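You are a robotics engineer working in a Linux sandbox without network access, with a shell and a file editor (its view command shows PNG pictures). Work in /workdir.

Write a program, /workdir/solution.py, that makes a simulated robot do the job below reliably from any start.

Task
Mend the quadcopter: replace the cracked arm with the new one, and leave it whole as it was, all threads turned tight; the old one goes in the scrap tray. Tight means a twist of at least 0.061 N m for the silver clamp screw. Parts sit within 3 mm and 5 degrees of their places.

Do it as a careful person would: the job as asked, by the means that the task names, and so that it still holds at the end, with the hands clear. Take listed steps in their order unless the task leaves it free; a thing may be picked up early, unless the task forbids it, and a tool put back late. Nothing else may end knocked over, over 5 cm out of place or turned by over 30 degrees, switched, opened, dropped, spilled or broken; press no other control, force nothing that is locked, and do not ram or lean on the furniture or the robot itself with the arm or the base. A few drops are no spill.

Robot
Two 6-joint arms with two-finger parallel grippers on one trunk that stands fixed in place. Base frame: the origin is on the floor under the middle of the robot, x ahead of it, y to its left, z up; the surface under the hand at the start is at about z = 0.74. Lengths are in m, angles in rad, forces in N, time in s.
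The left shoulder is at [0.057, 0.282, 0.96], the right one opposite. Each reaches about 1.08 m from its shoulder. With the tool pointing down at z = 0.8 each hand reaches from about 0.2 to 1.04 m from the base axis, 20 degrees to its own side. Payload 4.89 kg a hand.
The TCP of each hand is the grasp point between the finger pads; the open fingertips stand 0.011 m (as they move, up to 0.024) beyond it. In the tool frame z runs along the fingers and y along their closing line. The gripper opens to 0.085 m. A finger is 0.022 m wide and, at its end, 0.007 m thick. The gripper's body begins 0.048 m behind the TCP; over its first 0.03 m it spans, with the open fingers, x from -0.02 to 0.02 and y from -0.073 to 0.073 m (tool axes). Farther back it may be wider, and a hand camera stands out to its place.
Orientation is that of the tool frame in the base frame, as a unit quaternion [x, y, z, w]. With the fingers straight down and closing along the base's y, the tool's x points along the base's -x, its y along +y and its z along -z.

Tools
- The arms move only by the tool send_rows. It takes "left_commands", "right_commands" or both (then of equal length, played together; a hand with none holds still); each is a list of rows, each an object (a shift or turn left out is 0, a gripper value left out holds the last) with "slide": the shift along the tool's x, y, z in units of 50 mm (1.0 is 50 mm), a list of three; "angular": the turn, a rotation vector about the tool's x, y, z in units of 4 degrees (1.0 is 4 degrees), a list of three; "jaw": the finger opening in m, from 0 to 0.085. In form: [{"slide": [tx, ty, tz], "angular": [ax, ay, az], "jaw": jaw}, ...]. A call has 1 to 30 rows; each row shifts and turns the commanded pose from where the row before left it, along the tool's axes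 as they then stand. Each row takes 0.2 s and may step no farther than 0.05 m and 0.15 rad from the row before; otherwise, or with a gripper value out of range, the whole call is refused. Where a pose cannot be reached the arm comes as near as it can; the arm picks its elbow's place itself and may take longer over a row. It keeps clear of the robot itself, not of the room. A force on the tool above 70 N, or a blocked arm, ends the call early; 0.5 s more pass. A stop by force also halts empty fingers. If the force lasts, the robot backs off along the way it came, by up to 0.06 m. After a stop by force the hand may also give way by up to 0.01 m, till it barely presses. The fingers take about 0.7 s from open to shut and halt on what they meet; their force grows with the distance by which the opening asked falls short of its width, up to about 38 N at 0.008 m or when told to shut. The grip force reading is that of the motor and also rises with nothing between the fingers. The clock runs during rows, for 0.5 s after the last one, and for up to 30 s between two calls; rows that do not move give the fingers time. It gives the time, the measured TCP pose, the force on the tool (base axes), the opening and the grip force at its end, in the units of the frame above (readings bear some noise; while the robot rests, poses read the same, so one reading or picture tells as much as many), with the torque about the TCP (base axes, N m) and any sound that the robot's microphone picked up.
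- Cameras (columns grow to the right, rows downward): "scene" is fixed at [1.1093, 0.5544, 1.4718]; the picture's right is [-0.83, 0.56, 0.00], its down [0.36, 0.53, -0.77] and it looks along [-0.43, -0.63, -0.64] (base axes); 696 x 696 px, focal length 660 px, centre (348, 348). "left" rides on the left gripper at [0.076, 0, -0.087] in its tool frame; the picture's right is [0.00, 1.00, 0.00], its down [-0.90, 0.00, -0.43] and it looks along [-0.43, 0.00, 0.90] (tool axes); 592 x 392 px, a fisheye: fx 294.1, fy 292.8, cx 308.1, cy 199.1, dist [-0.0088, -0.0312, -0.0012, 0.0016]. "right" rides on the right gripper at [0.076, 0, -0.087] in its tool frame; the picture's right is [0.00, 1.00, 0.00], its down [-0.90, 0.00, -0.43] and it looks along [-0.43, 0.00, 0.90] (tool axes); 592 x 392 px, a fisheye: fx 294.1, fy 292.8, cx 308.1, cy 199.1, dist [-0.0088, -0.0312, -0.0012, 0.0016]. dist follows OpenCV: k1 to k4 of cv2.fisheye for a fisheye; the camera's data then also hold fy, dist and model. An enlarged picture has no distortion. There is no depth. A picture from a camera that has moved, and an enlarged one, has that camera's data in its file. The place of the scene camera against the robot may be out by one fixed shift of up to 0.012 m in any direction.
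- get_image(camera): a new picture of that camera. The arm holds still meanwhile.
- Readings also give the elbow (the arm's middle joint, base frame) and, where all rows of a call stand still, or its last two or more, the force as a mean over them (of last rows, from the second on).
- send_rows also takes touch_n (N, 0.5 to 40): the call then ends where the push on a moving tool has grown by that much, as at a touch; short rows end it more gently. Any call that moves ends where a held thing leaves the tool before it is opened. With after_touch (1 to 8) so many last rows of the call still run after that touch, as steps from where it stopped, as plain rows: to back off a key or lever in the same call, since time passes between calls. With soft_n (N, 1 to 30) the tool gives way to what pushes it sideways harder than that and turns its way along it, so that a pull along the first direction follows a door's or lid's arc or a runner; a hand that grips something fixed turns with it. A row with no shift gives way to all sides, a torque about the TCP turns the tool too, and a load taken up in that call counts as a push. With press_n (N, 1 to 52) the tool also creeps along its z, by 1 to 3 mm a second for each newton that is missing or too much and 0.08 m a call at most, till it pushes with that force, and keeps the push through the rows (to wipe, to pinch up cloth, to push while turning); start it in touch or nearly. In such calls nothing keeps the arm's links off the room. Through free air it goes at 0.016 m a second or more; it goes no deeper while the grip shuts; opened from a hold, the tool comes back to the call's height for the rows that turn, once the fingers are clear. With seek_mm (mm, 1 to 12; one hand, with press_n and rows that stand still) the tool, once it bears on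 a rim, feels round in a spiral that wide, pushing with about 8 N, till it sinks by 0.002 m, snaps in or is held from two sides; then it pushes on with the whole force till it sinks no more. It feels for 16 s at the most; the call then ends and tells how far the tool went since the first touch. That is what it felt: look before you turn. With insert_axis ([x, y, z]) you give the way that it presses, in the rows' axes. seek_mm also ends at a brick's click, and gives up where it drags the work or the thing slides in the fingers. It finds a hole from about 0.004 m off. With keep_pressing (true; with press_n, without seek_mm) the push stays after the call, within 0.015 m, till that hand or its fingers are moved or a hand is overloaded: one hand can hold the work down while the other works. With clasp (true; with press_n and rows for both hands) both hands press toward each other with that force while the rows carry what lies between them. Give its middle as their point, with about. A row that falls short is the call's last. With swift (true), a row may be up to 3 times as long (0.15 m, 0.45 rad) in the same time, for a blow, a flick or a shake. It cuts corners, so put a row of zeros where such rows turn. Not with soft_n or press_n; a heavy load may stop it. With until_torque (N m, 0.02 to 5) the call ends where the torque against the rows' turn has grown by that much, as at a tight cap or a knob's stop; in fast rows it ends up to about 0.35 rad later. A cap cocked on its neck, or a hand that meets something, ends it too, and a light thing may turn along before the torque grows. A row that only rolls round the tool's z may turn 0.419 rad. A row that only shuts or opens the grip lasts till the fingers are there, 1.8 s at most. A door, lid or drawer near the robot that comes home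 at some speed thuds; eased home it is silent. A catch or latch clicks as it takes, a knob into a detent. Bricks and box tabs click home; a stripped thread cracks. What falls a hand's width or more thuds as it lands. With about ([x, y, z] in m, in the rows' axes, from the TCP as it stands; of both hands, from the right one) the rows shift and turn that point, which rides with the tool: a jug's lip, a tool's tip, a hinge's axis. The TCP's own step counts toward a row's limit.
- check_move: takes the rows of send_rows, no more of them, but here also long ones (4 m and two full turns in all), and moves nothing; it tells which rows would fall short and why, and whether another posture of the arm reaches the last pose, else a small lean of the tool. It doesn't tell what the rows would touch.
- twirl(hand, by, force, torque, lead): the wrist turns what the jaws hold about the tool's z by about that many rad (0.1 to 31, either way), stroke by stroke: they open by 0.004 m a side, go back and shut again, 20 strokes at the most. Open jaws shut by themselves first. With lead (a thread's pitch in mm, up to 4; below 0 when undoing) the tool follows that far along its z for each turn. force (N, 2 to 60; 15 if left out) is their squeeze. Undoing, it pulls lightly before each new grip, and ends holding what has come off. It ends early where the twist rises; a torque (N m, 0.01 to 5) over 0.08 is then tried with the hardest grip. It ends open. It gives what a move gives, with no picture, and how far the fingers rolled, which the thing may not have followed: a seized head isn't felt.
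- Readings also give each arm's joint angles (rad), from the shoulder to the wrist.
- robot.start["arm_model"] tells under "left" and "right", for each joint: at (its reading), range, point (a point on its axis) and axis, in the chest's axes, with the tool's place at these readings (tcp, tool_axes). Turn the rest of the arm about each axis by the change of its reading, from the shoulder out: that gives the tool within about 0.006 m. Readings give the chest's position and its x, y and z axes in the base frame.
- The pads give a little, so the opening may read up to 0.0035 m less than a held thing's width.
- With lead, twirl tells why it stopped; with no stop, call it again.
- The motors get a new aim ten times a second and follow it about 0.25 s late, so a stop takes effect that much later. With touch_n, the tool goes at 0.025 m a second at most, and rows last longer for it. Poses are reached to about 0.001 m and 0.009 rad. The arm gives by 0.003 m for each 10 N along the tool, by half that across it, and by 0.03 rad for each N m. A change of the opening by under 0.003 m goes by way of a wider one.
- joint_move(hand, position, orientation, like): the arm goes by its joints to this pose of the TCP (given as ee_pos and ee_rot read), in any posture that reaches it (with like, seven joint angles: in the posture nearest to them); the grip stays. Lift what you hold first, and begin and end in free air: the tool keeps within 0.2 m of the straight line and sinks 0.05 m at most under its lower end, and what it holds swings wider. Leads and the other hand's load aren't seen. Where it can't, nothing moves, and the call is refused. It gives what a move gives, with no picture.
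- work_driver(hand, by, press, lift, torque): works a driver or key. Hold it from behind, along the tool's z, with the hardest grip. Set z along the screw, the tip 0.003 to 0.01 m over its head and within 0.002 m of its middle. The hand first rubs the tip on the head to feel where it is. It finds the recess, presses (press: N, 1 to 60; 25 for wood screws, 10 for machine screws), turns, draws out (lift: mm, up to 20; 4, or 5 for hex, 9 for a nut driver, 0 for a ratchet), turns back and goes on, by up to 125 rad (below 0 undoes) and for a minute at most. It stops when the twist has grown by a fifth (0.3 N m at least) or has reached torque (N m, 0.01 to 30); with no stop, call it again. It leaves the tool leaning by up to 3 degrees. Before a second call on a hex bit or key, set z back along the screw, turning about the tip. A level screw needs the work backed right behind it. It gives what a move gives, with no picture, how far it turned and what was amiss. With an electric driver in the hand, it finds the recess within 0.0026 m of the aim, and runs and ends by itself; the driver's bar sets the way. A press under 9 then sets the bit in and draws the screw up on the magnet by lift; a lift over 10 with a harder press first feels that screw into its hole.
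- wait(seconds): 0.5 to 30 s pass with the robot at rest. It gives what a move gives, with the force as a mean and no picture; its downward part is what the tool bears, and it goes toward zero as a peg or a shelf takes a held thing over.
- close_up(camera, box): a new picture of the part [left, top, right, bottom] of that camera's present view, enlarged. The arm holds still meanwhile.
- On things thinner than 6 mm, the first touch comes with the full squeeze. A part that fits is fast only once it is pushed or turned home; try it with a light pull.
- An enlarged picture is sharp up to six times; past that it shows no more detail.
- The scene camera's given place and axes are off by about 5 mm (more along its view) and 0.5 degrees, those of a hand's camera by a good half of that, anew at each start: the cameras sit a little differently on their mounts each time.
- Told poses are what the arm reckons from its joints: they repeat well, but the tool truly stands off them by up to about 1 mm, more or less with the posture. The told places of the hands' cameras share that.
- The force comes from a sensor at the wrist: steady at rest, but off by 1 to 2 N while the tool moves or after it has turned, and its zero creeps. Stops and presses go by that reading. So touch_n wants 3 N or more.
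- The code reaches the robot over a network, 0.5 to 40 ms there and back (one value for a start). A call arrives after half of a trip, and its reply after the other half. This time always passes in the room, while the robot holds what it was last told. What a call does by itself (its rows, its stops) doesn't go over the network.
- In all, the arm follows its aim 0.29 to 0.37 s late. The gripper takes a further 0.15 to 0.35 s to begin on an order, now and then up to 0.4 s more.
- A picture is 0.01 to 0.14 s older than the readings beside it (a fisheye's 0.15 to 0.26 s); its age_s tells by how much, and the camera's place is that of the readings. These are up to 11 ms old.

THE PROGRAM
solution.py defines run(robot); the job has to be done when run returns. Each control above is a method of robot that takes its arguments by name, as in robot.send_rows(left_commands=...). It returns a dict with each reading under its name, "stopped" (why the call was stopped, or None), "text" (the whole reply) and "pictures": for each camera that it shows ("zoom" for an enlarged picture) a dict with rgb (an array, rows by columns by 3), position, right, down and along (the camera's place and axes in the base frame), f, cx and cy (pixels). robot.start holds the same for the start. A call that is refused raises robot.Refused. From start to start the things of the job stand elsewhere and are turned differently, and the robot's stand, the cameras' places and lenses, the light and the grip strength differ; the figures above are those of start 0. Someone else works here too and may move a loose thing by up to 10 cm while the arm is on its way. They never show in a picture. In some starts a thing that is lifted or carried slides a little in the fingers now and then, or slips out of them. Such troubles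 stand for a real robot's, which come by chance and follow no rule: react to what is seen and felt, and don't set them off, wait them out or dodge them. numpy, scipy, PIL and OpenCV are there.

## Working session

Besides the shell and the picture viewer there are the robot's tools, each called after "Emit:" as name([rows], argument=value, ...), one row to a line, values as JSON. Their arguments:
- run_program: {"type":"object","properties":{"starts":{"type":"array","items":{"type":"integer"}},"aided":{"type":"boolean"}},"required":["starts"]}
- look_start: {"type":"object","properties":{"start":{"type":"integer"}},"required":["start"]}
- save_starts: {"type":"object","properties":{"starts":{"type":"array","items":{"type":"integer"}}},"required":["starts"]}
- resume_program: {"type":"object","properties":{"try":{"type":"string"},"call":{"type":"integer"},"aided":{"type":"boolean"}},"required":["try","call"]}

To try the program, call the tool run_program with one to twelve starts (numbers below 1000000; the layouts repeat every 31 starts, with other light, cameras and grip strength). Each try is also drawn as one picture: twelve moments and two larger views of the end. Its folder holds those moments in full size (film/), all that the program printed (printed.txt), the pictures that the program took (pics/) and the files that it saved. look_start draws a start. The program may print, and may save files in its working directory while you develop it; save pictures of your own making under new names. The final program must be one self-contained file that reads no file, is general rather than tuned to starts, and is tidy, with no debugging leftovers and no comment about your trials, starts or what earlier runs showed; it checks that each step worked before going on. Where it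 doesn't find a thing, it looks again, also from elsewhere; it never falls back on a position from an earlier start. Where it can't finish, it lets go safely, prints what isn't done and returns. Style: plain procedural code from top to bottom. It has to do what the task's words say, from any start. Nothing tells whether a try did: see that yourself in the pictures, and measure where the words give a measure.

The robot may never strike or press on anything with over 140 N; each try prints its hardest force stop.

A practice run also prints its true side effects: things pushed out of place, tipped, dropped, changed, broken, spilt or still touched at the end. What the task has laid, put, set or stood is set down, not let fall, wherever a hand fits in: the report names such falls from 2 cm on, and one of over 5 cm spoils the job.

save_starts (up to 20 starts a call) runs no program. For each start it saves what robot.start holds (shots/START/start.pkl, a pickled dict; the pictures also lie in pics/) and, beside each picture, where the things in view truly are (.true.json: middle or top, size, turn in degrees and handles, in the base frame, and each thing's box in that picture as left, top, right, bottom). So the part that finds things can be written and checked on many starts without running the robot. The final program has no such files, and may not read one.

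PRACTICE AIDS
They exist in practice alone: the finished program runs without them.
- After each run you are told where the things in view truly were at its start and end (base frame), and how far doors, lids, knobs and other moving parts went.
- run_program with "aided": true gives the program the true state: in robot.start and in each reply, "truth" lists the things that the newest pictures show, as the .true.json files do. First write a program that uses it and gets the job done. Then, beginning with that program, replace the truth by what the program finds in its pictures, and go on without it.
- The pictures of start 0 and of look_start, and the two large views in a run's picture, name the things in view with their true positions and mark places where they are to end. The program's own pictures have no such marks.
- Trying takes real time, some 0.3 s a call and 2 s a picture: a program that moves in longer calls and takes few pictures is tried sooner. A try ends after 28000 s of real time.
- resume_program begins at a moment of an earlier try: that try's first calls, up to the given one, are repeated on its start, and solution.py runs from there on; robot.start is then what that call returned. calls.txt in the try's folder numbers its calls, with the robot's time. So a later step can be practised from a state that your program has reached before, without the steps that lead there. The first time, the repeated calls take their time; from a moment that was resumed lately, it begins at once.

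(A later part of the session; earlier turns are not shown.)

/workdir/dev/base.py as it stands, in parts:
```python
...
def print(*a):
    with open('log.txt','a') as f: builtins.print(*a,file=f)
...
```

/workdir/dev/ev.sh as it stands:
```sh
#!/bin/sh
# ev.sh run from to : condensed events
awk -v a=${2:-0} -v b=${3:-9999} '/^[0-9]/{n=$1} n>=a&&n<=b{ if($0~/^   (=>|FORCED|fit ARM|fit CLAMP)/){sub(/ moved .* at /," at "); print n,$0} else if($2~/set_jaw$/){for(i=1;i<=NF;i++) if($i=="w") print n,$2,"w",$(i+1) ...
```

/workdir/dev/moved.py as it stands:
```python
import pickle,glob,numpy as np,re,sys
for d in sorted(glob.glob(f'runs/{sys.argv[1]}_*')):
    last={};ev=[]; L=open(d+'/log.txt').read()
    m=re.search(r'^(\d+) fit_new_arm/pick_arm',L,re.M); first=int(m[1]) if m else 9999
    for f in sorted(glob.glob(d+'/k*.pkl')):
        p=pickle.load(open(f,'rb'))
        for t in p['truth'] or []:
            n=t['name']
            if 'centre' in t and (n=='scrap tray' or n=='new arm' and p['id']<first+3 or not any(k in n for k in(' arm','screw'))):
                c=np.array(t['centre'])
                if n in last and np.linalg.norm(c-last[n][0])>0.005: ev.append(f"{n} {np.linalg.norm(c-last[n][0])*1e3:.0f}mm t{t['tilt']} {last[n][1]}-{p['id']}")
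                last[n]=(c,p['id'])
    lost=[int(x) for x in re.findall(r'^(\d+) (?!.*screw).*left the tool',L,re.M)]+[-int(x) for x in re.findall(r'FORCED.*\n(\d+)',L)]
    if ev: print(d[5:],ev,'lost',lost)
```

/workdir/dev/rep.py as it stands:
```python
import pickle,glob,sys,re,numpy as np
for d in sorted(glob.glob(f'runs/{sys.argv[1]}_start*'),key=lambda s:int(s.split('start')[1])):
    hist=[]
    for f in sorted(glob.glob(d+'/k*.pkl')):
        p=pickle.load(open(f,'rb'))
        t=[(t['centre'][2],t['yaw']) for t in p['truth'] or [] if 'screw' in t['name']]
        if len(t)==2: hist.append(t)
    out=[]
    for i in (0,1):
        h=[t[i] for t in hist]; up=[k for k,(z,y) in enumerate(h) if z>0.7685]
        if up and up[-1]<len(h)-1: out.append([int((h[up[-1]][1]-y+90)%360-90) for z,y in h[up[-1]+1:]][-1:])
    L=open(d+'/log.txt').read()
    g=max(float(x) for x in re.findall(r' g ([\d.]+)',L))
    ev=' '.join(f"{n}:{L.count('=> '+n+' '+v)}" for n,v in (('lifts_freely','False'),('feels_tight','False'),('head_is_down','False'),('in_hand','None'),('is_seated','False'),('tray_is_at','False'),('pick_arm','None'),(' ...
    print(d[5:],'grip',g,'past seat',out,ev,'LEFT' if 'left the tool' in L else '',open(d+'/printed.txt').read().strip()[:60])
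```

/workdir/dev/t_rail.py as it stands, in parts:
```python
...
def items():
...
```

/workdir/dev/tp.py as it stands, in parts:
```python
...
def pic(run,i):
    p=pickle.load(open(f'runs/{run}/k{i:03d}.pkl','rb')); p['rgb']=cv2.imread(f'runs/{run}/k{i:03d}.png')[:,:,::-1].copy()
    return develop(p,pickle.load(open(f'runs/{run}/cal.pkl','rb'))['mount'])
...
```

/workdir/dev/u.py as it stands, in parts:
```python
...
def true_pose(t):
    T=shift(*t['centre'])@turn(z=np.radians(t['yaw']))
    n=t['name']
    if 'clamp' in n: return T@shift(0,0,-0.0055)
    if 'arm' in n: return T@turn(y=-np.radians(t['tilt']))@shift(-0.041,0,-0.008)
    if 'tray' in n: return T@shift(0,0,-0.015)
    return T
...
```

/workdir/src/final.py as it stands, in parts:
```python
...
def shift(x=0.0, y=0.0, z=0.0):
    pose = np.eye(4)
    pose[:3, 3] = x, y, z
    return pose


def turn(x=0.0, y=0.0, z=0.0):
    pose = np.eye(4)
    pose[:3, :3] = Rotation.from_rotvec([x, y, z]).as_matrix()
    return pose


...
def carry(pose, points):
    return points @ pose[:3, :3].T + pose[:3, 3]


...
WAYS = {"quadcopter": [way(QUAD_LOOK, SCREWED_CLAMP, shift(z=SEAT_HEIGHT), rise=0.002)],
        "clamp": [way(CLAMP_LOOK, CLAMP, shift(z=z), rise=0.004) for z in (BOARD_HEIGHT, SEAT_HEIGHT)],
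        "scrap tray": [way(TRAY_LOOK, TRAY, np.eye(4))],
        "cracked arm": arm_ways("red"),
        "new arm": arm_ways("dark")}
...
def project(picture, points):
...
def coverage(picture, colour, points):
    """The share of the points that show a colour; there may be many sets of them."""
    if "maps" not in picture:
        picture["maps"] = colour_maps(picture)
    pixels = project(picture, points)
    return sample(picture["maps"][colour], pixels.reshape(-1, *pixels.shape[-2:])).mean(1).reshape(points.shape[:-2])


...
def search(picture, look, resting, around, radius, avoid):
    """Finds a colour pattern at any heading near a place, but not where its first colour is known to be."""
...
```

Emit:
run_program(starts=[0,11,23,64,65,66,67,68,69,70,71,72], aided=true)

```text
start 0: the program ran to its end; ended at 435 s after 209 calls; force stops 0; side effects: none; picture: runs/023_start0/film.png
truly, at the start (base frame, m): new arm middle [0.625, 0.044, 0.761], turned -56.0 degrees; red arm clamp middle [0.824, 0.054, 0.769], turned 180.0 degrees; silver clamp screw middle [0.837, 0.054, 0.766], turned -135.0 degrees; silver clamp screw middle [0.811, 0.054, 0.766], turned -135.0 degrees; cracked arm middle [0.783, 0.054, 0.772], turned 180.0 degrees; scrap tray top [0.725, -0.176, 0.744], turned -160.0 degrees; scrap tray middle [0.725, -0.176, 0.755], turned -160.0 degrees
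truly, at the end (base frame, m): new arm middle [0.625, 0.044, 0.761], turned -56.0 degrees; red arm clamp middle [0.825, 0.055, 0.77], turned 180.0 degrees; silver clamp screw middle [0.838, 0.055, 0.77], turned 37.0 degrees; silver clamp screw middle [0.812, 0.055, 0.77], turned 32.0 degrees; cracked arm middle [0.783, 0.055, 0.772], turned 180.0 degrees; scrap tray top [0.725, -0.176, 0.744], turned -160.0 degrees; long-range quadcopter middle [0.894, 0.054, 0.778], turned -135.0 degrees; scrap tray middle [0.725, -0.176, 0.755], turned -160.0 degrees; yellow hex driver middle [1.045, 0.192, 0.815], turned -135.0 degrees; leaflet middle [1.068, -0.144, 0.873], turned -134.0 degrees
tip [201 -100]y1 t90 s[13,13] [10 -47]y4 t90 s[13,14] => [-1 -0]y-0 t0 s[13,13]

start 11: the program ran to its end; ended at 361 s after 172 calls; force stops 0; side effects: none; picture: runs/023_start11/film.png
truly, at the start (base frame, m): new arm middle [0.514, -0.175, 0.761], turned -171.0 degrees; red arm clamp middle [0.594, 0.121, 0.769], turned -135.0 degrees; silver clamp screw middle [0.603, 0.13, 0.766], turned -90.0 degrees; silver clamp screw middle [0.585, 0.112, 0.766], turned -90.0 degrees; cracked arm middle [0.565, 0.092, 0.772], turned -135.0 degrees; scrap tray top [0.734, -0.09, 0.744], turned -90.0 degrees; yellow hex driver middle [0.653, 0.375, 0.815], turned -90.0 degrees; long-range quadcopter middle [0.643, 0.17, 0.778], turned -90.0 degrees; contact board middle [0.688, 0.645, 0.749], turned 88.0 degrees; white cell collar middle [0.623, 0.645, 0.744], turned -87.0 degrees; leaflet middle [0.907, 0.174, 0.873], turned -88.0 degrees; scrap tray middle [0.734, -0.09, 0.755], turned -90.0 degrees
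truly, at the end (base frame, m): new arm middle [0.514, -0.175, 0.761], turned -171.0 degrees; red arm clamp middle [0.594, 0.121, 0.77], turned -134.0 degrees; silver clamp screw middle [0.603, 0.13, 0.77], turned 118.0 degrees; silver clamp screw middle [0.585, 0.112, 0.77], turned 81.0 degrees; cracked arm middle [0.565, 0.092, 0.772], turned -134.0 degrees; scrap tray top [0.734, -0.09, 0.744], turned -90.0 degrees; long-range quadcopter middle [0.643, 0.17, 0.778], turned -90.0 degrees; scrap tray middle [0.734, -0.09, 0.755], turned -90.0 degrees; yellow hex driver middle [0.653, 0.375, 0.815], turned -90.0 degrees; leaflet middle [0.907, 0.174, 0.873], turned -88.0 degrees
tip [200 -100]y-66 t90 s[13,14] [15 -82]y-19 t90 s[13,14] => [-1 -1]y0 t0 s[13,13]

start 23: the program ran to its end; ended at 373 s after 174 calls; force stops 0; side effects: none; picture: runs/023_start23/film.png
truly, at the start (base frame, m): new arm middle [0.635, -0.044, 0.761], turned -82.0 degrees; red arm clamp middle [0.859, 0.09, 0.769], turned 180.0 degrees; silver clamp screw middle [0.872, 0.09, 0.766], turned -135.0 degrees; silver clamp screw middle [0.846, 0.09, 0.766], turned -135.0 degrees; cracked arm middle [0.818, 0.09, 0.772], turned 180.0 degrees; scrap tray top [0.774, -0.173, 0.744], turned -120.0 degrees; scrap tray middle [0.774, -0.173, 0.755], turned -120.0 degrees; yellow hex driver middle [1.081, 0.227, 0.815], turned -135.0 degrees; long-range quadcopter middle [0.928, 0.09, 0.778], turned -135.0 degrees
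truly, at the end (base frame, m): new arm middle [0.635, -0.044, 0.761], turned -82.0 degrees; red arm clamp middle [0.859, 0.089, 0.77], turned -180.0 degrees; silver clamp screw middle [0.872, 0.089, 0.77], turned 10.0 degrees; silver clamp screw middle [0.846, 0.089, 0.77], turned 76.0 degrees; cracked arm middle [0.819, 0.089, 0.772], turned 180.0 degrees; scrap tray top [0.774, -0.173, 0.744], turned -120.0 degrees; long-range quadcopter middle [0.928, 0.089, 0.778], turned -135.0 degrees; scrap tray middle [0.774, -0.173, 0.755], turned -120.0 degrees; yellow hex driver middle [1.081, 0.227, 0.815], turned -135.0 degrees; leaflet middle [1.109, -0.116, 0.873], turned -136.0 degrees
tip [201 -101]y5 t90 s[13,14] [-4 -83]y21 t90 s[13,14] => [-0 -0]y0 t0 s[13,13]

start 64: the program ran to its end; ended at 468 s after 216 calls; force stops 0; side effects: none; picture: runs/023_start64/film.png
truly, at the start (base frame, m): new arm middle [0.732, -0.048, 0.766], turned -134.0 degrees; red arm clamp middle [0.859, 0.09, 0.769], turned 180.0 degrees; silver clamp screw middle [0.872, 0.09, 0.766], turned -135.0 degrees; silver clamp screw middle [0.846, 0.09, 0.766], turned -135.0 degrees; cracked arm middle [0.818, 0.09, 0.772], turned 180.0 degrees; scrap tray top [0.762, -0.162, 0.744], turned -136.0 degrees; scrap tray middle [0.762, -0.162, 0.755], turned -136.0 degrees
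truly, at the end (base frame, m): new arm middle [0.819, 0.09, 0.772], turned 180.0 degrees; red arm clamp middle [0.86, 0.09, 0.769], turned 180.0 degrees; silver clamp screw middle [0.873, 0.09, 0.766], turned 17.0 degrees; silver clamp screw middle [0.847, 0.09, 0.766], turned 6.0 degrees; cracked arm middle [0.763, -0.163, 0.765], turned 45.0 degrees; scrap tray top [0.762, -0.162, 0.744], turned -136.0 degrees; long-range quadcopter middle [0.929, 0.09, 0.778], turned -135.0 degrees; yellow hex driver middle [1.081, 0.227, 0.815], turned -135.0 degrees; scrap tray middle [0.762, -0.162, 0.755], turned -136.0 degrees; leaflet middle [1.071, -0.132, 0.873], turned -135.0 degrees
The new arm is fitted, both screws are tight and the cracked arm lies in the tray.

start 65: the program ran to its end; ended at 485 s after 240 calls; force stops 0; side effects: none; picture: runs/023_start65/film.png
truly, at the start (base frame, m): new arm middle [0.603, -0.125, 0.761], turned 72.0 degrees; red arm clamp middle [0.859, 0.019, 0.769], turned 180.0 degrees; silver clamp screw middle [0.872, 0.019, 0.766], turned -135.0 degrees; silver clamp screw middle [0.846, 0.019, 0.766], turned -135.0 degrees; cracked arm middle [0.818, 0.019, 0.772], turned 180.0 degrees; scrap tray top [0.796, -0.206, 0.744], turned -130.0 degrees; scrap tray middle [0.796, -0.206, 0.755], turned -130.0 degrees
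truly, at the end (base frame, m): new arm middle [0.819, 0.02, 0.772], turned 179.0 degrees; red arm clamp middle [0.859, 0.019, 0.769], turned 179.0 degrees; silver clamp screw middle [0.872, 0.019, 0.766], turned 3.0 degrees; silver clamp screw middle [0.846, 0.02, 0.766], turned -1.0 degrees; cracked arm middle [0.795, -0.209, 0.765], turned 53.0 degrees; scrap tray top [0.796, -0.206, 0.744], turned -130.0 degrees; long-range quadcopter middle [0.928, 0.019, 0.778], turned -136.0 degrees; yellow hex driver middle [1.08, 0.157, 0.815], turned -135.0 degrees; scrap tray middle [0.796, -0.206, 0.755], turned -130.0 degrees; leaflet middle [1.083, -0.185, 0.873], turned -135.0 degrees
The new arm is fitted, both screws are tight and the cracked arm lies in the tray.

start 66: the program ran to its end; ended at 528 s after 259 calls; force stops 0; side effects: none; picture: runs/023_start66/film.png
truly, at the start (base frame, m): new arm middle [0.684, -0.041, 0.761], turned 3.0 degrees; red arm clamp middle [0.859, 0.09, 0.769], turned 180.0 degrees; silver clamp screw middle [0.872, 0.09, 0.766], turned -135.0 degrees; silver clamp screw middle [0.846, 0.09, 0.766], turned -135.0 degrees; cracked arm middle [0.818, 0.09, 0.772], turned 180.0 degrees; scrap tray top [0.776, -0.145, 0.744], turned -139.0 degrees; scrap tray middle [0.776, -0.145, 0.755], turned -139.0 degrees; yellow hex driver middle [1.081, 0.227, 0.815], turned -135.0 degrees; long-range quadcopter middle [0.928, 0.09, 0.778], turned -135.0 degrees
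truly, at the end (base frame, m): new arm middle [0.819, 0.088, 0.772], turned -180.0 degrees; red arm clamp middle [0.86, 0.088, 0.769], turned -180.0 degrees; silver clamp screw middle [0.872, 0.089, 0.766], turned 16.0 degrees; silver clamp screw middle [0.846, 0.088, 0.766], turned 11.0 degrees; cracked arm middle [0.776, -0.147, 0.765], turned 41.0 degrees; scrap tray top [0.776, -0.145, 0.744], turned -139.0 degrees; long-range quadcopter middle [0.928, 0.089, 0.778], turned -134.0 degrees; yellow hex driver middle [1.081, 0.227, 0.815], turned -135.0 degrees; scrap tray middle [0.776, -0.145, 0.755], turned -139.0 degrees; leaflet middle [1.097, -0.134, 0.873], turned -133.0 degrees
The new arm is fitted, both screws are tight and the cracked arm lies in the tray.

start 67: the program ran to its end; ended at 462 s after 214 calls; force stops 0; side effects: none; picture: runs/023_start67/film.png
truly, at the start (base frame, m): new arm middle [0.638, -0.053, 0.761], turned -176.0 degrees; red arm clamp middle [0.859, 0.019, 0.769], turned -180.0 degrees; cracked arm middle [0.818, 0.019, 0.772], turned -180.0 degrees; scrap tray top [0.771, -0.216, 0.744], turned -151.0 degrees; scrap tray middle [0.771, -0.216, 0.755], turned -151.0 degrees
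truly, at the end (base frame, m): new arm middle [0.819, 0.019, 0.772], turned -180.0 degrees; red arm clamp middle [0.86, 0.018, 0.769], turned -180.0 degrees; silver clamp screw middle [0.873, 0.019, 0.766], turned 0.0 degrees; silver clamp screw middle [0.847, 0.019, 0.766], turned 1.0 degrees; cracked arm middle [0.771, -0.218, 0.765], turned 30.0 degrees; scrap tray top [0.771, -0.216, 0.744], turned -151.0 degrees; long-range quadcopter middle [0.929, 0.019, 0.778], turned -135.0 degrees; yellow hex driver middle [1.08, 0.157, 0.815], turned -135.0 degrees; scrap tray middle [0.771, -0.216, 0.755], turned -151.0 degrees; leaflet middle [1.133, -0.148, 0.873], turned -131.0 degrees
The new arm is fitted, both screws are tight and the cracked arm lies in the tray.

start 68: the program ran to its end; ended at 491 s after 227 calls; force stops 0; side effects: none; picture: runs/023_start68/film.png
truly, at the start (base frame, m): new arm middle [0.638, 0.006, 0.761], turned -51.0 degrees; red arm clamp middle [0.895, 0.125, 0.769], turned 180.0 degrees; silver clamp screw middle [0.908, 0.125, 0.766], turned -135.0 degrees; silver clamp screw middle [0.882, 0.125, 0.766], turned -135.0 degrees; cracked arm middle [0.854, 0.125, 0.772], turned 180.0 degrees; scrap tray top [0.777, -0.119, 0.744], turned -121.0 degrees; scrap tray middle [0.777, -0.119, 0.755], turned -121.0 degrees
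truly, at the end (base frame, m): new arm middle [0.854, 0.126, 0.772], turned 180.0 degrees; red arm clamp middle [0.895, 0.126, 0.769], turned 180.0 degrees; silver clamp screw middle [0.908, 0.126, 0.766], turned 41.0 degrees; silver clamp screw middle [0.882, 0.126, 0.766], turned 27.0 degrees; cracked arm middle [0.777, -0.12, 0.765], turned 59.0 degrees; scrap tray top [0.777, -0.119, 0.744], turned -121.0 degrees; long-range quadcopter middle [0.964, 0.125, 0.778], turned -136.0 degrees; yellow hex driver middle [1.116, 0.263, 0.815], turned -135.0 degrees; scrap tray middle [0.777, -0.119, 0.755], turned -121.0 degrees; leaflet middle [1.148, -0.077, 0.873], turned -133.0 degrees
The new arm is fitted, both screws are tight and the cracked arm lies in the tray.

start 69: the program ran to its end; ended at 462 s after 215 calls; force stops 0; side effects: none; picture: runs/023_start69/film.png
truly, at the start (base frame, m): new arm middle [0.623, -0.002, 0.761], turned -114.0 degrees; red arm clamp middle [0.824, 0.054, 0.769], turned 180.0 degrees; silver clamp screw middle [0.837, 0.054, 0.766], turned -135.0 degrees; silver clamp screw middle [0.811, 0.054, 0.766], turned -135.0 degrees; cracked arm middle [0.783, 0.054, 0.772], turned 180.0 degrees; scrap tray top [0.76, -0.175, 0.744], turned 26.0 degrees; scrap tray middle [0.76, -0.175, 0.755], turned 26.0 degrees; long-range quadcopter middle [0.893, 0.054, 0.778], turned -135.0 degrees; leaflet middle [1.034, -0.191, 0.873], turned -137.0 degrees
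truly, at the end (base frame, m): new arm middle [0.783, 0.053, 0.772], turned -179.0 degrees; red arm clamp middle [0.824, 0.053, 0.769], turned -179.0 degrees; silver clamp screw middle [0.837, 0.053, 0.766], turned 16.0 degrees; silver clamp screw middle [0.811, 0.053, 0.766], turned -4.0 degrees; cracked arm middle [0.758, -0.179, 0.765], turned 25.0 degrees; scrap tray top [0.76, -0.175, 0.744], turned 26.0 degrees; long-range quadcopter middle [0.893, 0.054, 0.778], turned -134.0 degrees; yellow hex driver middle [1.045, 0.192, 0.815], turned -135.0 degrees; scrap tray middle [0.76, -0.175, 0.755], turned 26.0 degrees; leaflet middle [1.034, -0.191, 0.873], turned -137.0 degrees
The new arm is fitted, both screws are tight and the cracked arm lies in the tray.

start 70: the program ran to its end; ended at 464 s after 220 calls; force stops 0; side effects: none; picture: runs/023_start70/film.png
truly, at the start (base frame, m): new arm middle [0.629, -0.016, 0.761], turned 120.0 degrees; red arm clamp middle [0.824, 0.054, 0.769], turned -180.0 degrees; silver clamp screw middle [0.837, 0.054, 0.766], turned -135.0 degrees; silver clamp screw middle [0.811, 0.054, 0.766], turned -135.0 degrees; cracked arm middle [0.783, 0.054, 0.772], turned -180.0 degrees; scrap tray top [0.793, -0.19, 0.744], turned -135.0 degrees; scrap tray middle [0.793, -0.19, 0.755], turned -135.0 degrees
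truly, at the end (base frame, m): new arm middle [0.783, 0.054, 0.772], turned -180.0 degrees; red arm clamp middle [0.824, 0.054, 0.769], turned -180.0 degrees; silver clamp screw middle [0.837, 0.054, 0.766], turned 17.0 degrees; silver clamp screw middle [0.811, 0.054, 0.766], turned 25.0 degrees; cracked arm middle [0.792, -0.19, 0.765], turned 45.0 degrees; long-range quadcopter middle [0.893, 0.054, 0.778], turned -135.0 degrees; yellow hex driver middle [1.045, 0.192, 0.815], turned -135.0 degrees; scrap tray middle [0.793, -0.19, 0.755], turned -135.0 degrees; leaflet middle [1.036, -0.192, 0.873], turned -136.0 degrees
The new arm is fitted, both screws are tight and the cracked arm lies in the tray.

start 71: the program ran to its end; ended at 713 s after 377 calls; force stops 0; side effects: none; picture: runs/023_start71/film.png
truly, at the start (base frame, m): new arm middle [0.635, -0.092, 0.761], turned 142.0 degrees; red arm clamp middle [0.644, 0.071, 0.769], turned -135.0 degrees; silver clamp screw middle [0.653, 0.08, 0.766], turned -90.0 degrees; silver clamp screw middle [0.635, 0.062, 0.766], turned -90.0 degrees; cracked arm middle [0.615, 0.042, 0.772], turned -135.0 degrees; scrap tray top [0.767, -0.132, 0.744], turned -89.0 degrees; yellow hex driver middle [0.703, 0.325, 0.815], turned -90.0 degrees; long-range quadcopter middle [0.693, 0.12, 0.778], turned -90.0 degrees; scrap tray middle [0.767, -0.132, 0.755], turned -89.0 degrees
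truly, at the end (base frame, m): new arm middle [0.615, 0.043, 0.772], turned -135.0 degrees; red arm clamp middle [0.644, 0.072, 0.769], turned -135.0 degrees; silver clamp screw middle [0.653, 0.081, 0.766], turned 41.0 degrees; silver clamp screw middle [0.635, 0.063, 0.766], turned 75.0 degrees; cracked arm middle [0.754, -0.134, 0.756], turned -89.0 degrees; scrap tray top [0.767, -0.132, 0.744], turned -89.0 degrees; long-range quadcopter middle [0.693, 0.12, 0.778], turned -90.0 degrees; yellow hex driver middle [0.703, 0.325, 0.815], turned -90.0 degrees; scrap tray middle [0.767, -0.132, 0.755], turned -89.0 degrees; leaflet middle [0.954, 0.12, 0.873], turned -88.0 degrees
The new arm is fitted, both screws are tight and the cracked arm lies in the tray.

start 72: the program ran to its end; ended at 521 s after 267 calls; force stops 0; side effects: none; picture: runs/023_start72/film.png
truly, at the start (base frame, m): new arm middle [0.65, -0.105, 0.766], turned 71.0 degrees; red arm clamp middle [0.644, 0.071, 0.769], turned -135.0 degrees; silver clamp screw middle [0.653, 0.08, 0.766], turned -90.0 degrees; silver clamp screw middle [0.635, 0.062, 0.766], turned -90.0 degrees; cracked arm middle [0.615, 0.042, 0.772], turned -135.0 degrees; scrap tray top [0.784, -0.132, 0.744], turned -93.0 degrees; yellow hex driver middle [0.703, 0.325, 0.815], turned -90.0 degrees; long-range quadcopter middle [0.693, 0.12, 0.778], turned -90.0 degrees; scrap tray middle [0.784, -0.132, 0.755], turned -93.0 degrees; leaflet middle [0.963, 0.131, 0.873], turned -88.0 degrees; white cell collar middle [0.673, 0.595, 0.744], turned -87.0 degrees; contact board middle [0.738, 0.595, 0.749], turned 88.0 degrees
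truly, at the end (base frame, m): new arm middle [0.614, 0.043, 0.772], turned -136.0 degrees; red arm clamp middle [0.644, 0.072, 0.769], turned -136.0 degrees; silver clamp screw middle [0.653, 0.081, 0.766], turned 55.0 degrees; silver clamp screw middle [0.634, 0.063, 0.766], turned 55.0 degrees; cracked arm middle [0.843, -0.13, 0.765], turned -76.0 degrees; scrap tray top [0.84, -0.132, 0.744], turned -76.0 degrees; long-range quadcopter middle [0.693, 0.12, 0.778], turned -91.0 degrees; yellow hex driver middle [0.703, 0.325, 0.815], turned -90.0 degrees; scrap tray middle [0.84, -0.132, 0.755], turned -76.0 degrees; leaflet middle [0.965, 0.132, 0.873], turned -87.0 degrees
The new arm is fitted, both screws are tight and the cracked arm lies in the tray.
```

```bash
cd /workdir; python dev/moved.py 023 2>&1 | cut -c1-260 | tail -30; python dev/rep.py 023 2>&1 | cut -c1-200 | tail -12
```

```text
023_start72 ['new arm 31mm t0 81-95', 'scrap tray 56mm t0 81-95'] lost []
023_start0 grip 38.7 past seat [] in_hand:2  tip [201 -100]y1 t90 s[13,13] [10 -47]y4 t90 s[13,14] => [-1
023_start11 grip 38.7 past seat []   tip [200 -100]y-66 t90 s[13,14] [15 -82]y-19 t90 s[13,14] =>
023_start23 grip 32.8 past seat [] lifts_freely:1 LEFT tip [201 -101]y5 t90 s[13,14] [-4 -83]y21 t90 s[13,14] => [-
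023_start64 grip 31.4 past seat [[31], [35]]   The new arm is fitted, both screws are tight and the cracked
023_start65 grip 38.5 past seat [[40], [35]]   The new arm is fitted, both screws are tight and the cracked
023_start66 grip 22.4 past seat [[25], [29]]   The new arm is fitted, both screws are tight and the cracked
023_start67 grip 41.3 past seat [[43], [46]]  LEFT The new arm is fitted, both screws are tight and the cracked
023_start68 grip 39.7 past seat [[41], [45]]  LEFT The new arm is fitted, both screws are tight and the cracked
023_start69 grip 30.4 past seat [[31], [35]]   The new arm is fitted, both screws are tight and the cracked
023_start70 grip 32.5 past seat [[35], [39]]  LEFT The new arm is fitted, both screws are tight and the cracked
023_start71 grip 20.5 past seat [[24], [28]] is_seated:1 LEFT The new arm is fitted, both screws are tight and the cracked
023_start72 grip 39.7 past seat [[46], [48]] tray_is_at:1  The new arm is fitted, both screws are tight and the cracked
```

```bash
cd /workdir; dev/ev.sh 023_start71 75 300 | grep -v "fit ARM" | cut -c1-90 | head -50
```

```text
75 park_clamp/release/set_jaw w 25.5
78 fit CLAMP share 0.85 at [595.9 121.5 744.7] ERR [0.4 0.2 -0.8] [-0.0 0.0 -0.5]
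78 fit CLAMP share 0.84 at [595.9 121.5 745.0] ERR [0.4 0.2 -0.5] [-0.0 0.0 -0.5]
78 fit CLAMP share 0.28 at [598.5 124.3 759.0] ERR [-3.4 0.2 13.5] [-0.0 0.0 -3.2]
78 fit CLAMP share 0.28 at [599.8 123.6 770.8] ERR [-3.8 1.6 25.3] [-0.0 0.0 -0.3]
89 lift_cracked_arm/take/set_jaw w 15.9
91 => lifts_freely True 
93 => lifts_freely True 
96 scrap_cracked_arm/lay_in_tray/carry_arm LOST/THUD
115 scrap_cracked_arm/pick_arm/set_jaw w 7.0
117 => lifts_freely True 
118 => pick_arm [-45.1 0.3 -14.6] [0.1 -0.2 0.2] 
123 => tray_is_at True 
125 lay_in_tray/release/set_jaw w 15.9
147 fit_new_arm/pick_arm/set_jaw w 15.9
149 => lifts_freely True 
150 => pick_arm [-57.4 0.1 -19.9] [0.0 0.1 0.1] 
159 => in_hand [-58.2 -0.2 -20.6] [-0.0 1.1 0.1] 
164 => lower_onto_pin -0.0035127472622091815 
165 seat_new_arm/release/set_jaw w 27.8
168 => is_seated False 
208 fit_new_arm/pick_arm/set_jaw w 6.7
210 => lifts_freely True 
211 => pick_arm [10.0 0.7 -18.6] [0.1 -0.1 0.0] 
217 lay_down/release/set_jaw w 16.6
242 swing_upright/take/set_jaw w 28.1
246 swing_upright/release/set_jaw w 38.5
270 fit_new_arm/pick_arm/set_jaw w 15.9
272 => lifts_freely True 
273 => pick_arm [-45.5 -0.3 -14.5] [-0.1 0.1 -0.1] 
280 => in_hand [-46.3 0.2 -14.1] [0.0 0.4 -0.2] 
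284 => lower_onto_pin -0.000540057086840573 
285 seat_new_arm/release/set_jaw w 25.9
288 => is_seated True 
290 fit CLAMP share 0.84 at [595.4 122.0 744.3] ERR [0.5 1.0 -1.2] [-0.0 0.0 0.2]
290 fit CLAMP share 0.84 at [595.4 122.0 744.6] ERR [0.5 1.0 -0.9] [-0.0 0.0 0.2]
290 fit CLAMP share 0.31 at [598.3 124.5 757.9] ERR [-3.3 1.4 12.4] [-0.0 0.0 2.9]
290 fit CLAMP share 0.28 at [599.6 123.8 770.8] ERR [-3.7 2.8 25.3] [-0.0 0.0 0.3]
295 take_clamp/take/set_jaw w 15.9
298 fit CLAMP share 0.68 at [643.1 69.3 787.5] ERR [1.8 0.6 -3.0] [0.1 -1.1 0.2]
298 => in_hand [1.6 0.1 -28.2] [0.0 -1.3 0.1] 
```

```bash
cd /workdir; awk '/^[0-9]/{n=$1} n>=156&&n<=170' runs/023_start71/log.txt | cut -c1-200 | sed 's/red\[.*//' ; echo; awk '/^[0-9]/{n=$1} n>=79&&n<=97' runs/023_start72/log.txt | grep -v "   fit\|search" | sed 's/red\[.*cra/cra/; s/ Tz.*j6/ j6/' | cut -c1-170
```

```text
156 measure_seat/measure/zoom PIC left TRUTH new[602 29 801]/45/1 
   fit EMPTY_SEAT share 0.12 moved [2.1 -4.0 0.0] [0.0 0.0 0.8] at [640.7 72.6 763.2] ERR [1.5 -3.5 -0.8] [0.0 0.0 0.3]
157 fit_new_arm/seat_new_arm/measure_seat t 309.3 p [580.4 8.3 853.3] F [-3.1 -2.0 -1.4] Tz -0.01 w 15.9 g 19.5 j6 -1.904  
158 measure_seat/measure/zoom PIC left TRUTH new[613 41 842]/45/1 
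   fit EMPTY_SEAT share 0.13 moved [-19.1 3.2 0.0] [0.0 -0.0 13.2] at [660.8 82.4 763.2] ERR [-19.7 3.9 -0.8] [0.0 0.0 12.7]
159 seat_new_arm/in_hand/zoom PIC left TRUTH new[613 41 842]/45/1 
   fit ARM_ROOT share 0.74 moved [-0.8 -0.2 -0.7] [-0.0 1.0 0.1] at [621.8 49.0 832.3] ERR [52.7 -0.5 -1.9] [0.4 0.5 179.5]
   fit ARM_ROOT share 0.51 moved [-0.4 0.1 2.8] [-0.0 -2.3 -0.7] at [621.6 48.3 827.1] ERR [52.0 -0.9 -7.0] [18.9 0.5 177.7]
   fit ARM_ROOT share 0.41 moved [-3.5 0.4 -1.4] [0.0 -0.4 -0.8] at [623.8 50.2 840.7] ERR [55.1 -1.2 6.4] [-10.7 0.5 178.3]
   => in_hand [-58.2 -0.2 -20.6] [-0.0 1.1 0.1] 
160 fit_new_arm/seat_new_arm t 311.7 p [601.3 30.5 806.8] F [-10.0 -3.9 0.3] Tz 0.34 w 16.3 g 18.9 j6 -1.943  
161 seat_new_arm/lower_onto_pin/arrive t 313.0 p [603.8 30.3 800.3] F [-10.9 -4.4 0.5] Tz 0.37 w 17.0 g 19.7 j6 -1.955  
162 seat_new_arm/lower_onto_pin/arrive t 314.3 p [604.0 30.7 800.4] F [-10.3 -3.9 -0.5] Tz 0.37 w 17.0 g 19.7 j6 -1.953  
163 seat_new_arm/lower_onto_pin/arrive t 315.6 p [603.4 31.3 801.4] F [-9.2 -2.5 -0.8] Tz 0.38 w 17.0 g 19.9 j6 -1.958  
164 seat_new_arm/lower_onto_pin/lower t 318.5 p [605.9 30.5 781.4] F [-3.0 0.5 0.3] Tz 0.24 w 17.0 g 20.5 j6 -1.951 {'touch_n': 5} 
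   => lower_onto_pin -0.0035127472622091815 
165 seat_new_arm/release/set_jaw t 319.8 p [607.1 30.7 781.4] F [0.0 0.2 0.0] Tz 0.0 w 27.8 g 0.1 j6 -1.962  
166 seat_new_arm/release/rise t 321.5 p [607.0 30.6 821.4] F [0.4 0.0 -0.5] Tz -0.01 w 27.8 g 0.1 j6 -1.962  
167 measure_seat/measure/zoom PIC left TRUTH new[606 75 758]/59/92 
   fit FILLED_SEAT share 0.52 moved [0.3 0.2 0.0] [-0.0 0.0 0.3] at [644.9 71.0 763.2] ERR [-0.3 0.7 -0.8] [0.0 0.0 -0.2]
168 is_seated/measure/zoom PIC left TRUTH new[606 75 758]/59/92 
   fit ARM share 0.33 moved [1.7 0.2 3.2] [-0.0 -0.0 0.2] at [643.8 69.6 766.4] ERR [48.9 -35.2 -7.2] [122.1 14.9 117.8]
   => is_seated False 
169 locate/survey/travel t 325.2 p [606.6 31.5 1069.0] F [3.7 2.3 0.2] Tz 0.02 w 27.8 g 0.0 j6 -0.003  
170 locate/survey/snap PIC left TRUTH new[606 75 758]/59/92 
   search new arm48 [817 -1 752] yaw -24 like 0.16
   search new arm-48 [594 31 752] yaw 60 like 0.45
   search new arm-93 [599 36 752] yaw 64 like 0.44
   search new arm-140 [598 38 752] yaw 60 like 0.42
   search new arm180 [596 38 752] yaw 56 like 0.16

79 find_tray/locate/zoom PIC left TRUTH new[650 -105 766]/71/0 cra[615 42 772]/-135/0 scr[784 -132 755]/-93/0 lon[693 120 778]/-90/0
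80 lift_cracked_arm/travel_near/travel t 180.6 p [611.2 38.7 823.6] F [0.1 0.7 0.4] j6 -1.95  
81 measure_seat/measure/zoom PIC left TRUTH new[650 -105 766]/71/0 cra[615 42 772]/-135/0 lon[693 120 778]/-90/0 scr[784 -132 755]/-93/0
82 lift_cracked_arm/take/arrive t 181.9 p [611.1 38.6 809.1] F [0.5 0.3 0.4] j6 -1.962  
83 lift_cracked_arm/take/arrive t 183.1 p [611.4 39.3 809.9] F [0.3 0.2 0.1] j6 -1.96  
84 lift_cracked_arm/take/arrive t 184.3 p [611.5 39.1 809.9] F [0.3 0.0 -0.1] j6 -1.958  
85 lift_cracked_arm/take/lower t 188.0 p [611.0 38.8 776.9] F [0.3 0.4 0.9] j6 -1.962 {'touch_n': 3} 
86 lift_cracked_arm/take/set_jaw t 189.6 p [611.0 38.8 777.0] F [0.1 0.3 0.0] j6 -1.953  
87 scrap_cracked_arm/lift_cracked_arm/lifts_freely t 191.0 p [611.0 38.8 777.0] F [0.3 0.5 0.6] j6 -1.953  
88 scrap_cracked_arm/lift_cracked_arm/lifts_freely t 193.9 p [611.2 38.9 786.1] F [-0.2 0.2 -1.0] j6 -1.953  
   => lifts_freely True 
89 scrap_cracked_arm/lift_cracked_arm/lifts_freely t 195.3 p [611.2 38.9 786.1] F [-0.2 0.3 -0.8] j6 -1.953  
90 scrap_cracked_arm/lift_cracked_arm/lifts_freely t 198.1 p [611.1 39.0 795.2] F [0.4 0.4 -0.8] j6 -1.953  
   => lifts_freely True 
91 scrap_cracked_arm/lay_in_tray/carry_arm t 199.6 p [610.9 39.0 840.7] F [-0.1 0.5 0.1] j6 -1.953  
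92 scrap_cracked_arm/lay_in_tray/carry_arm t 201.8 p [500.9 -70.0 841.4] F [0.4 1.0 -0.2] j6 -1.723  
93 scrap_cracked_arm/lay_in_tray/carry_arm t 203.4 p [501.2 -69.7 838.1] F [-0.2 0.7 0.7] j6 -1.03  
94 scrap_cracked_arm/lay_in_tray/carry_arm t 206.6 p [782.9 -133.1 836.9] F [-1.0 0.5 1.7] j6 -1.141  
95 lay_in_tray/tray_is_at/snap PIC left TRUTH new[679 -94 766]/141/0 cra[783 -142 811]/-93/46 scr[840 -132 755]/-76/0 lon[693 120 778]/-90/0
   => tray_is_at False 
96 lay_in_tray/lay_down/carry_arm t 207.9 p [782.6 -132.9 836.6] F [-0.5 0.8 0.4] j6 -1.141  
97 lay_in_tray/lay_down/carry_arm t 210.9 p [501.6 -70.4 838.0] F [0.1 0.3 0.4] j6 -1.019  
```

```bash
cd /workdir; awk '/^[0-9]/{n=$1} n>=128&&n<=147' runs/023_start71/log.txt | sed 's/red\[.*//; s/ F .*j6/ j6/' | cut -c1-150; python - <<'E'
import cv2,numpy as np
def L(r,n,h=392):
    a=cv2.imread(f'runs/{r}/k{n:03d}.png'); return cv2.resize(a,(a.shape[1]*h//a.shape[0],h))
a=np.hstack([L('023_start72',78),L('023_start72',95)]); b=np.hstack([L('023_start71',156),L('023_start71',158),L('023_start71',159)])
cv2.imwrite('dev/t.png',np.vstack([a[:,:1176],b]))
E
```

```text
128 locate/survey/snap PIC left TRUTH new[635 -92 761]/142/6 
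   search scrap tray0 [765 -138 739] yaw 92 like 0.98
129 find_tray/locate/zoom PIC left TRUTH new[635 -92 761]/142/6 
   fit TRAY share 0.66 moved [5.0 -0.2 0.0] [-0.0 0.0 -0.9] at [765.4 -133.0 739.2] ERR [1.0 -1.6 -0.8] [0.0 0.0 -179.9]
   fit TRAY share 0.66 moved [-5.0 0.2 0.0] [0.0 -0.0 -0.9] at [765.4 -133.0 739.2] ERR [1.0 -1.6 -0.8] [0.0 -0.0 0.1]
   search cracked arm0 [762 -96 752] yaw -92 like 0.19
   search cracked arm48 [765 -96 752] yaw -92 like 0.41
   search cracked arm-48 [768 -96 752] yaw -92 like 0.41
   search cracked arm93 [767 -97 752] yaw -92 like 0.79
   search cracked arm140 [764 -96 752] yaw -88 like 0.48
   search cracked arm0 [756 -94 773] yaw -92 like 0.16
130 locate/survey/travel t 271.2 p [468.7 -44.6 1069.2] j6 0.0  
131 locate/survey/snap PIC left TRUTH new[635 -92 761]/142/6 
   search new arm0 [620 -89 752] yaw -20 like 0.22
   search new arm48 [622 -86 752] yaw -24 like 0.33
   search new arm-48 [738 -193 752] yaw 148 like 0.34
   search new arm0 [608 -82 773] yaw -24 like 0.18
132 locate/survey/travel t 273.9 p [700.4 -167.3 1064.8] j6 -0.002  
133 locate/survey/snap PIC left TRUTH new[635 -92 761]/142/6 
   search new arm0 [667 -121 752] yaw 140 like 0.36
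   search new arm48 [624 -81 752] yaw -40 like 0.40
   search new arm-48 [671 -116 752] yaw 144 like 0.45
   search new arm0 [665 -121 773] yaw 140 like 0.28
134 fit_new_arm/locate/zoom PIC left TRUTH new[635 -92 761]/142/6 
   fit ARM-48 share 0.56 moved [2.9 4.6 3.3] [1.3 -2.8 -2.5] at [665.6 -117.8 755.7] ERR [0.7 1.5 6.9] [1.4 0.4 -0.5]
   fit ARM-48 share 0.38 moved [-3.0 5.9 1.8] [-0.2 3.3 -2.5] at [623.0 -84.4 756.9] ERR [54.6 1.4 2.4] [-0.2 -0.5 179.5]
135 fit_new_arm/locate/zoom PIC left TRUTH new[635 -92 761]/142/6 
   fit ARM48 share 0.50 moved [3.1 -3.1 5.3] [-1.0 -0.5 0.9] at [624.6 -84.9 757.6] ERR [53.2 0.9 3.3] [14.6 -1.5 178.2]
   fit ARM48 share 0.33 moved [-1.3 -6.2 0.6] [-1.5 -3.9 0.3] at [665.2 -118.0 755.5] ERR [0.9 1.9 6.7] [-1.6 5.0 -1.6]
136 fit_new_arm/locate/zoom PIC left TRUTH new[635 -92 761]/142/6 
   fit ARM share 0.74 moved [2.7 -1.7 -4.9] [-0.5 -1.6 1.4] at [665.7 -117.3 747.5] ERR [0.0 1.1 -1.3] [-0.7 1.5 -0.6]
   fit ARM share 0.57 moved [-2.9 0.3 -1.1] [0.6 2.1 1.4] at [623.4 -83.8 753.9] ERR [54.4 0.7 -0.5] [1.7 1.2 179.4]
137 pick_arm/look_at_arm/travel t 277.8 p [692.2 -139.2 847.2] j6 -0.099  
138 pick_arm/look_at_arm/zoom PIC left TRUTH new[635 -92 761]/142/6 
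   fit ARM share 0.65 moved [-0.0 0.4 0.6] [-0.1 0.6 0.2] at [623.6 -83.5 754.6] ERR [54.4 0.3 0.1] [0.7 1.0 179.7]
139 fit_new_arm/pick_arm t 279.2 p [674.4 -124.6 837.3] j6 -0.103  
140 fit_new_arm/pick_arm t 281.7 p [671.5 -122.2 803.0] j6 -0.103 {'touch_n': 8} 
141 pick_arm/measure/zoom PIC left TRUTH new[635 -92 761]/142/6 
   fit ARM share 0.58 moved [1.2 0.1 -3.0] [0.1 -0.8 -0.1] at [624.4 -83.9 751.5] ERR [53.3 0.1 -2.9] [2.0 1.2 179.5]
142 fit_new_arm/pick_arm/arrive t 283.2 p [672.1 -122.9 797.2] j6 -0.101  
143 fit_new_arm/pick_arm/arrive t 284.5 p [671.3 -122.2 796.0] j6 -0.106  
144 fit_new_arm/pick_arm/arrive t 285.8 p [671.4 -122.2 796.0] j6 -0.106  
145 fit_new_arm/pick_arm/lower t 289.4 p [670.0 -121.0 765.6] j6 -0.108 {'touch_n': 3} ['stopped in row 15 (left hand): the force on the tool changed 
146 fit_new_arm/pick_arm/rise t 290.7 p [670.1 -120.9 765.9] j6 -0.108  
147 fit_new_arm/pick_arm/set_jaw t 291.9 p [670.2 -120.8 766.7] j6 -0.108  
```

View /workdir/dev/t.png

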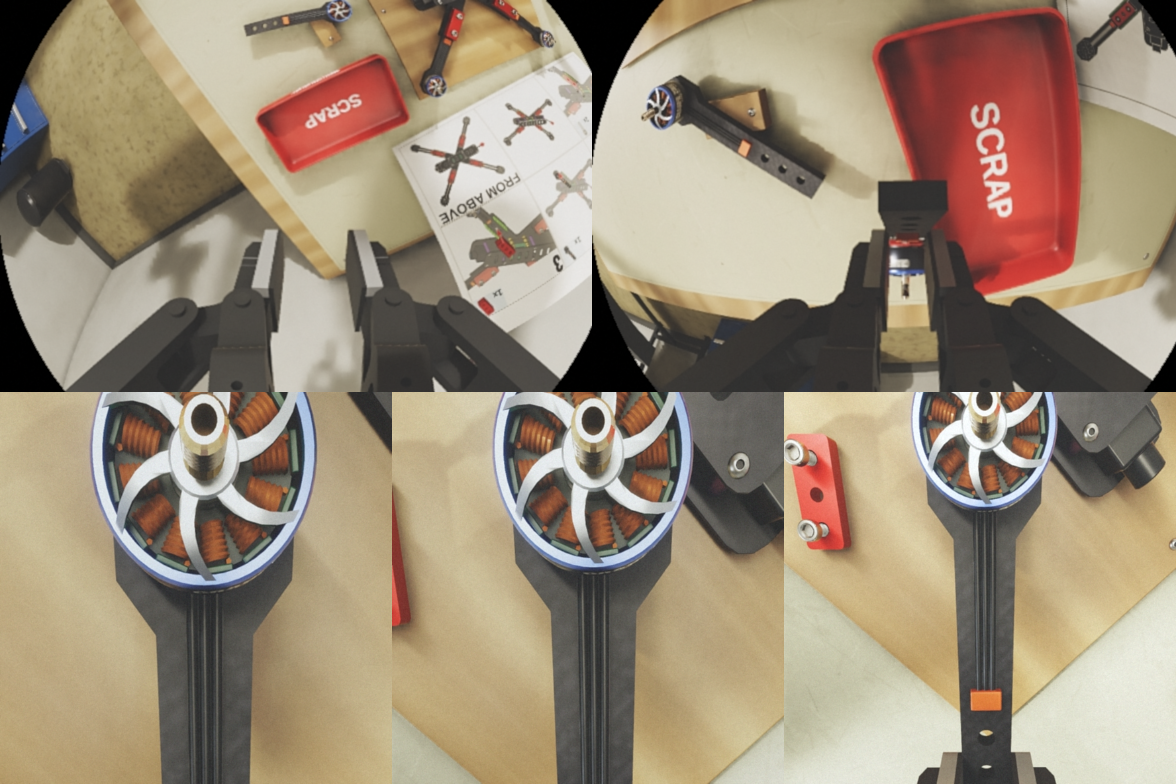

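```bash
cd /workdir; python - <<'E'
import glob,re,collections
c=collections.defaultdict(list)
for f in sorted(glob.glob('runs/*/log.txt')):
    run=f.split('/')[1]; seen=set()
    for l in open(f):
        for key,name in (('tray_is_at/snap','cra'),('seat_new_arm/in_hand/zoom','new')):
            if key in l and key not in seen and 'TRUTH' in l:
                seen.add(key); m=re.search(name+r'\[([^\]]*)\]/(-?\d+)/(\d+)',l)
                if m: c[name].append((int(m[3]),run))
for k,v in c.items(): print(k,len(v),[(t,r.replace('_start',':')) for t,r in v if t>8])
E
awk '/^[0-9]/{n=$1} n>=86&&n<=101' runs/023_start72/log.txt | grep -v "PIC\|=>" | sed 's/.* t / t /' | cut -c1-120
cat > dev/q.py <<'E'
import sys; sys.path.insert(0,'dev')
from tp import *
from u import true_pose
ims=[]
for n in (131,133):
    p=pic('023_start71',n); T=true_pose([t for t in p['truth'] if t['name']=='new arm'][0])
    T=T@shift(0.041,0,0.008)@turn(y=0.055)@shift(-0.041,0,-0.008)
    for P in (T,T@shift(0.054)@turn(z=np.pi)): print(n,[(c,round(float(coverage(p,c,carry(P,pts))),2)) for c,s,pts in WAYS['new arm'][0].look])
    x,y=project(p,carry(T,np.array([0.04,0,0]))).astype(int); s=np.s_[max(y-50,0):max(y-50,0)+100,x-50:x+50]
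    m=np.stack([p['maps']['orange'],p['maps']['green'],p['maps']['dark']],-1)*255
    ims+=[cv2.resize(a[s].astype(np.uint8),(300,300),interpolation=cv2.INTER_NEAREST) for a in (p['rgb'],m)]
cv2.imwrite('dev/t.png',np.hstack(ims)[:,:,::-1])
E
python dev/q.py
```

```text
cra 72 [(10, '010:12'), (17, '011:1'), (13, '011:17'), (16, '011:3'), (11, '011:5'), (11, '014:12'), (82, '014:15'), (93, '014:16'), (101, '014:19'), (24, '014:20'), (87, '014:21'), (80, '014:8'), (45, '016:12'), (12, '016:18'), (86, '016:23'), (97, '016:24'), (90, '016:25'), (15, '016:26'), (10, '016:27'), (13, '016:30'), (90, '016:6'), (99, '016:8'), (16, '018:32'), (91, '018:33'), (10, '018:36'), (90, '019:33'), (11, '019:36'), (10, '019:43'), (10, '019:46'), (13, '019:48'), (11, '019:49'), (13, '019:50'), (17, '019:51'), (93, '020:52'), (82, '020:55'), (89, '020:56'), (13, '020:57'), (100, '020:58'), (94, '020:59'), (85, '020:60'), (93, '020:61'), (91, '020:62'), (22, '020:63'), (16, '023:65'), (12, '023:67'), (13, '023:70'), (90, '023:71'), (46, '023:72')]
new 55 []
 t 189.6 p [611.0 38.8 777.0] F [0.1 0.3 0.0] Tz 0.03 w 16.0 g 38.7 j6 -1.953  
 t 191.0 p [611.0 38.8 777.0] F [0.3 0.5 0.6] Tz 0.02 w 16.0 g 38.5 j6 -1.953  
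 t 193.9 p [611.2 38.9 786.1] F [-0.2 0.2 -1.0] Tz 0.0 w 16.0 g 38.3 j6 -1.953  
 t 195.3 p [611.2 38.9 786.1] F [-0.2 0.3 -0.8] Tz 0.0 w 16.0 g 38.6 j6 -1.953  
 t 198.1 p [611.1 39.0 795.2] F [0.4 0.4 -0.8] Tz -0.01 w 16.0 g 38.6 j6 -1.953  
 t 199.6 p [610.9 39.0 840.7] F [-0.1 0.5 0.1] Tz 0.01 w 16.0 g 38.7 j6 -1.953  
 t 201.8 p [500.9 -70.0 841.4] F [0.4 1.0 -0.2] Tz 0.0 w 16.0 g 38.5 j6 -1.723  
 t 203.4 p [501.2 -69.7 838.1] F [-0.2 0.7 0.7] Tz -0.01 w 16.0 g 38.8 j6 -1.03  
 t 206.6 p [782.9 -133.1 836.9] F [-1.0 0.5 1.7] Tz -0.05 w 16.0 g 39.3 j6 -1.141  
 t 207.9 p [782.6 -132.9 836.6] F [-0.5 0.8 0.4] Tz -0.04 w 16.0 g 38.3 j6 -1.141  
 t 210.9 p [501.6 -70.4 838.0] F [0.1 0.3 0.4] Tz -0.02 w 16.0 g 38.8 j6 -1.019  
 t 212.8 p [499.8 -70.3 836.7] F [0.0 -0.2 2.3] Tz -0.1 w 16.0 g 38.8 j6 0.035  
 t 214.6 p [425.8 6.9 836.0] F [0.5 -0.8 1.7] Tz -0.09 w 16.0 g 38.6 j6 -0.002  
 t 216.3 p [425.8 6.7 825.5] F [0.1 0.5 0.1] Tz -0.03 w 16.0 g 38.7 j6 -0.002 {'touch_n': 3} ['stopped in row 6 (left ha
 t 217.6 p [425.5 6.9 826.2] F [-0.2 1.1 0.5] Tz -0.04 w 26.0 g 0.2 j6 -0.002  
131 [('orange', 0.66), ('dark', 0.42), ('dark', 0.99), ('dark', 0.22), ('dark', 0.99), ('dark', 0.07)]
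131 [('orange', 0.66), ('dark', 0.11), ('dark', 0.12), ('dark', 0.75), ('dark', 0.48), ('dark', 0.15)]
133 [('orange', 0.88), ('dark', 0.37), ('dark', 1.0), ('dark', 0.99), ('dark', 1.0), ('dark', 0.08)]
133 [('orange', 0.88), ('dark', 0.4), ('dark', 1.0), ('dark', 1.0), ('dark', 1.0), ('dark', 0.07)]
```

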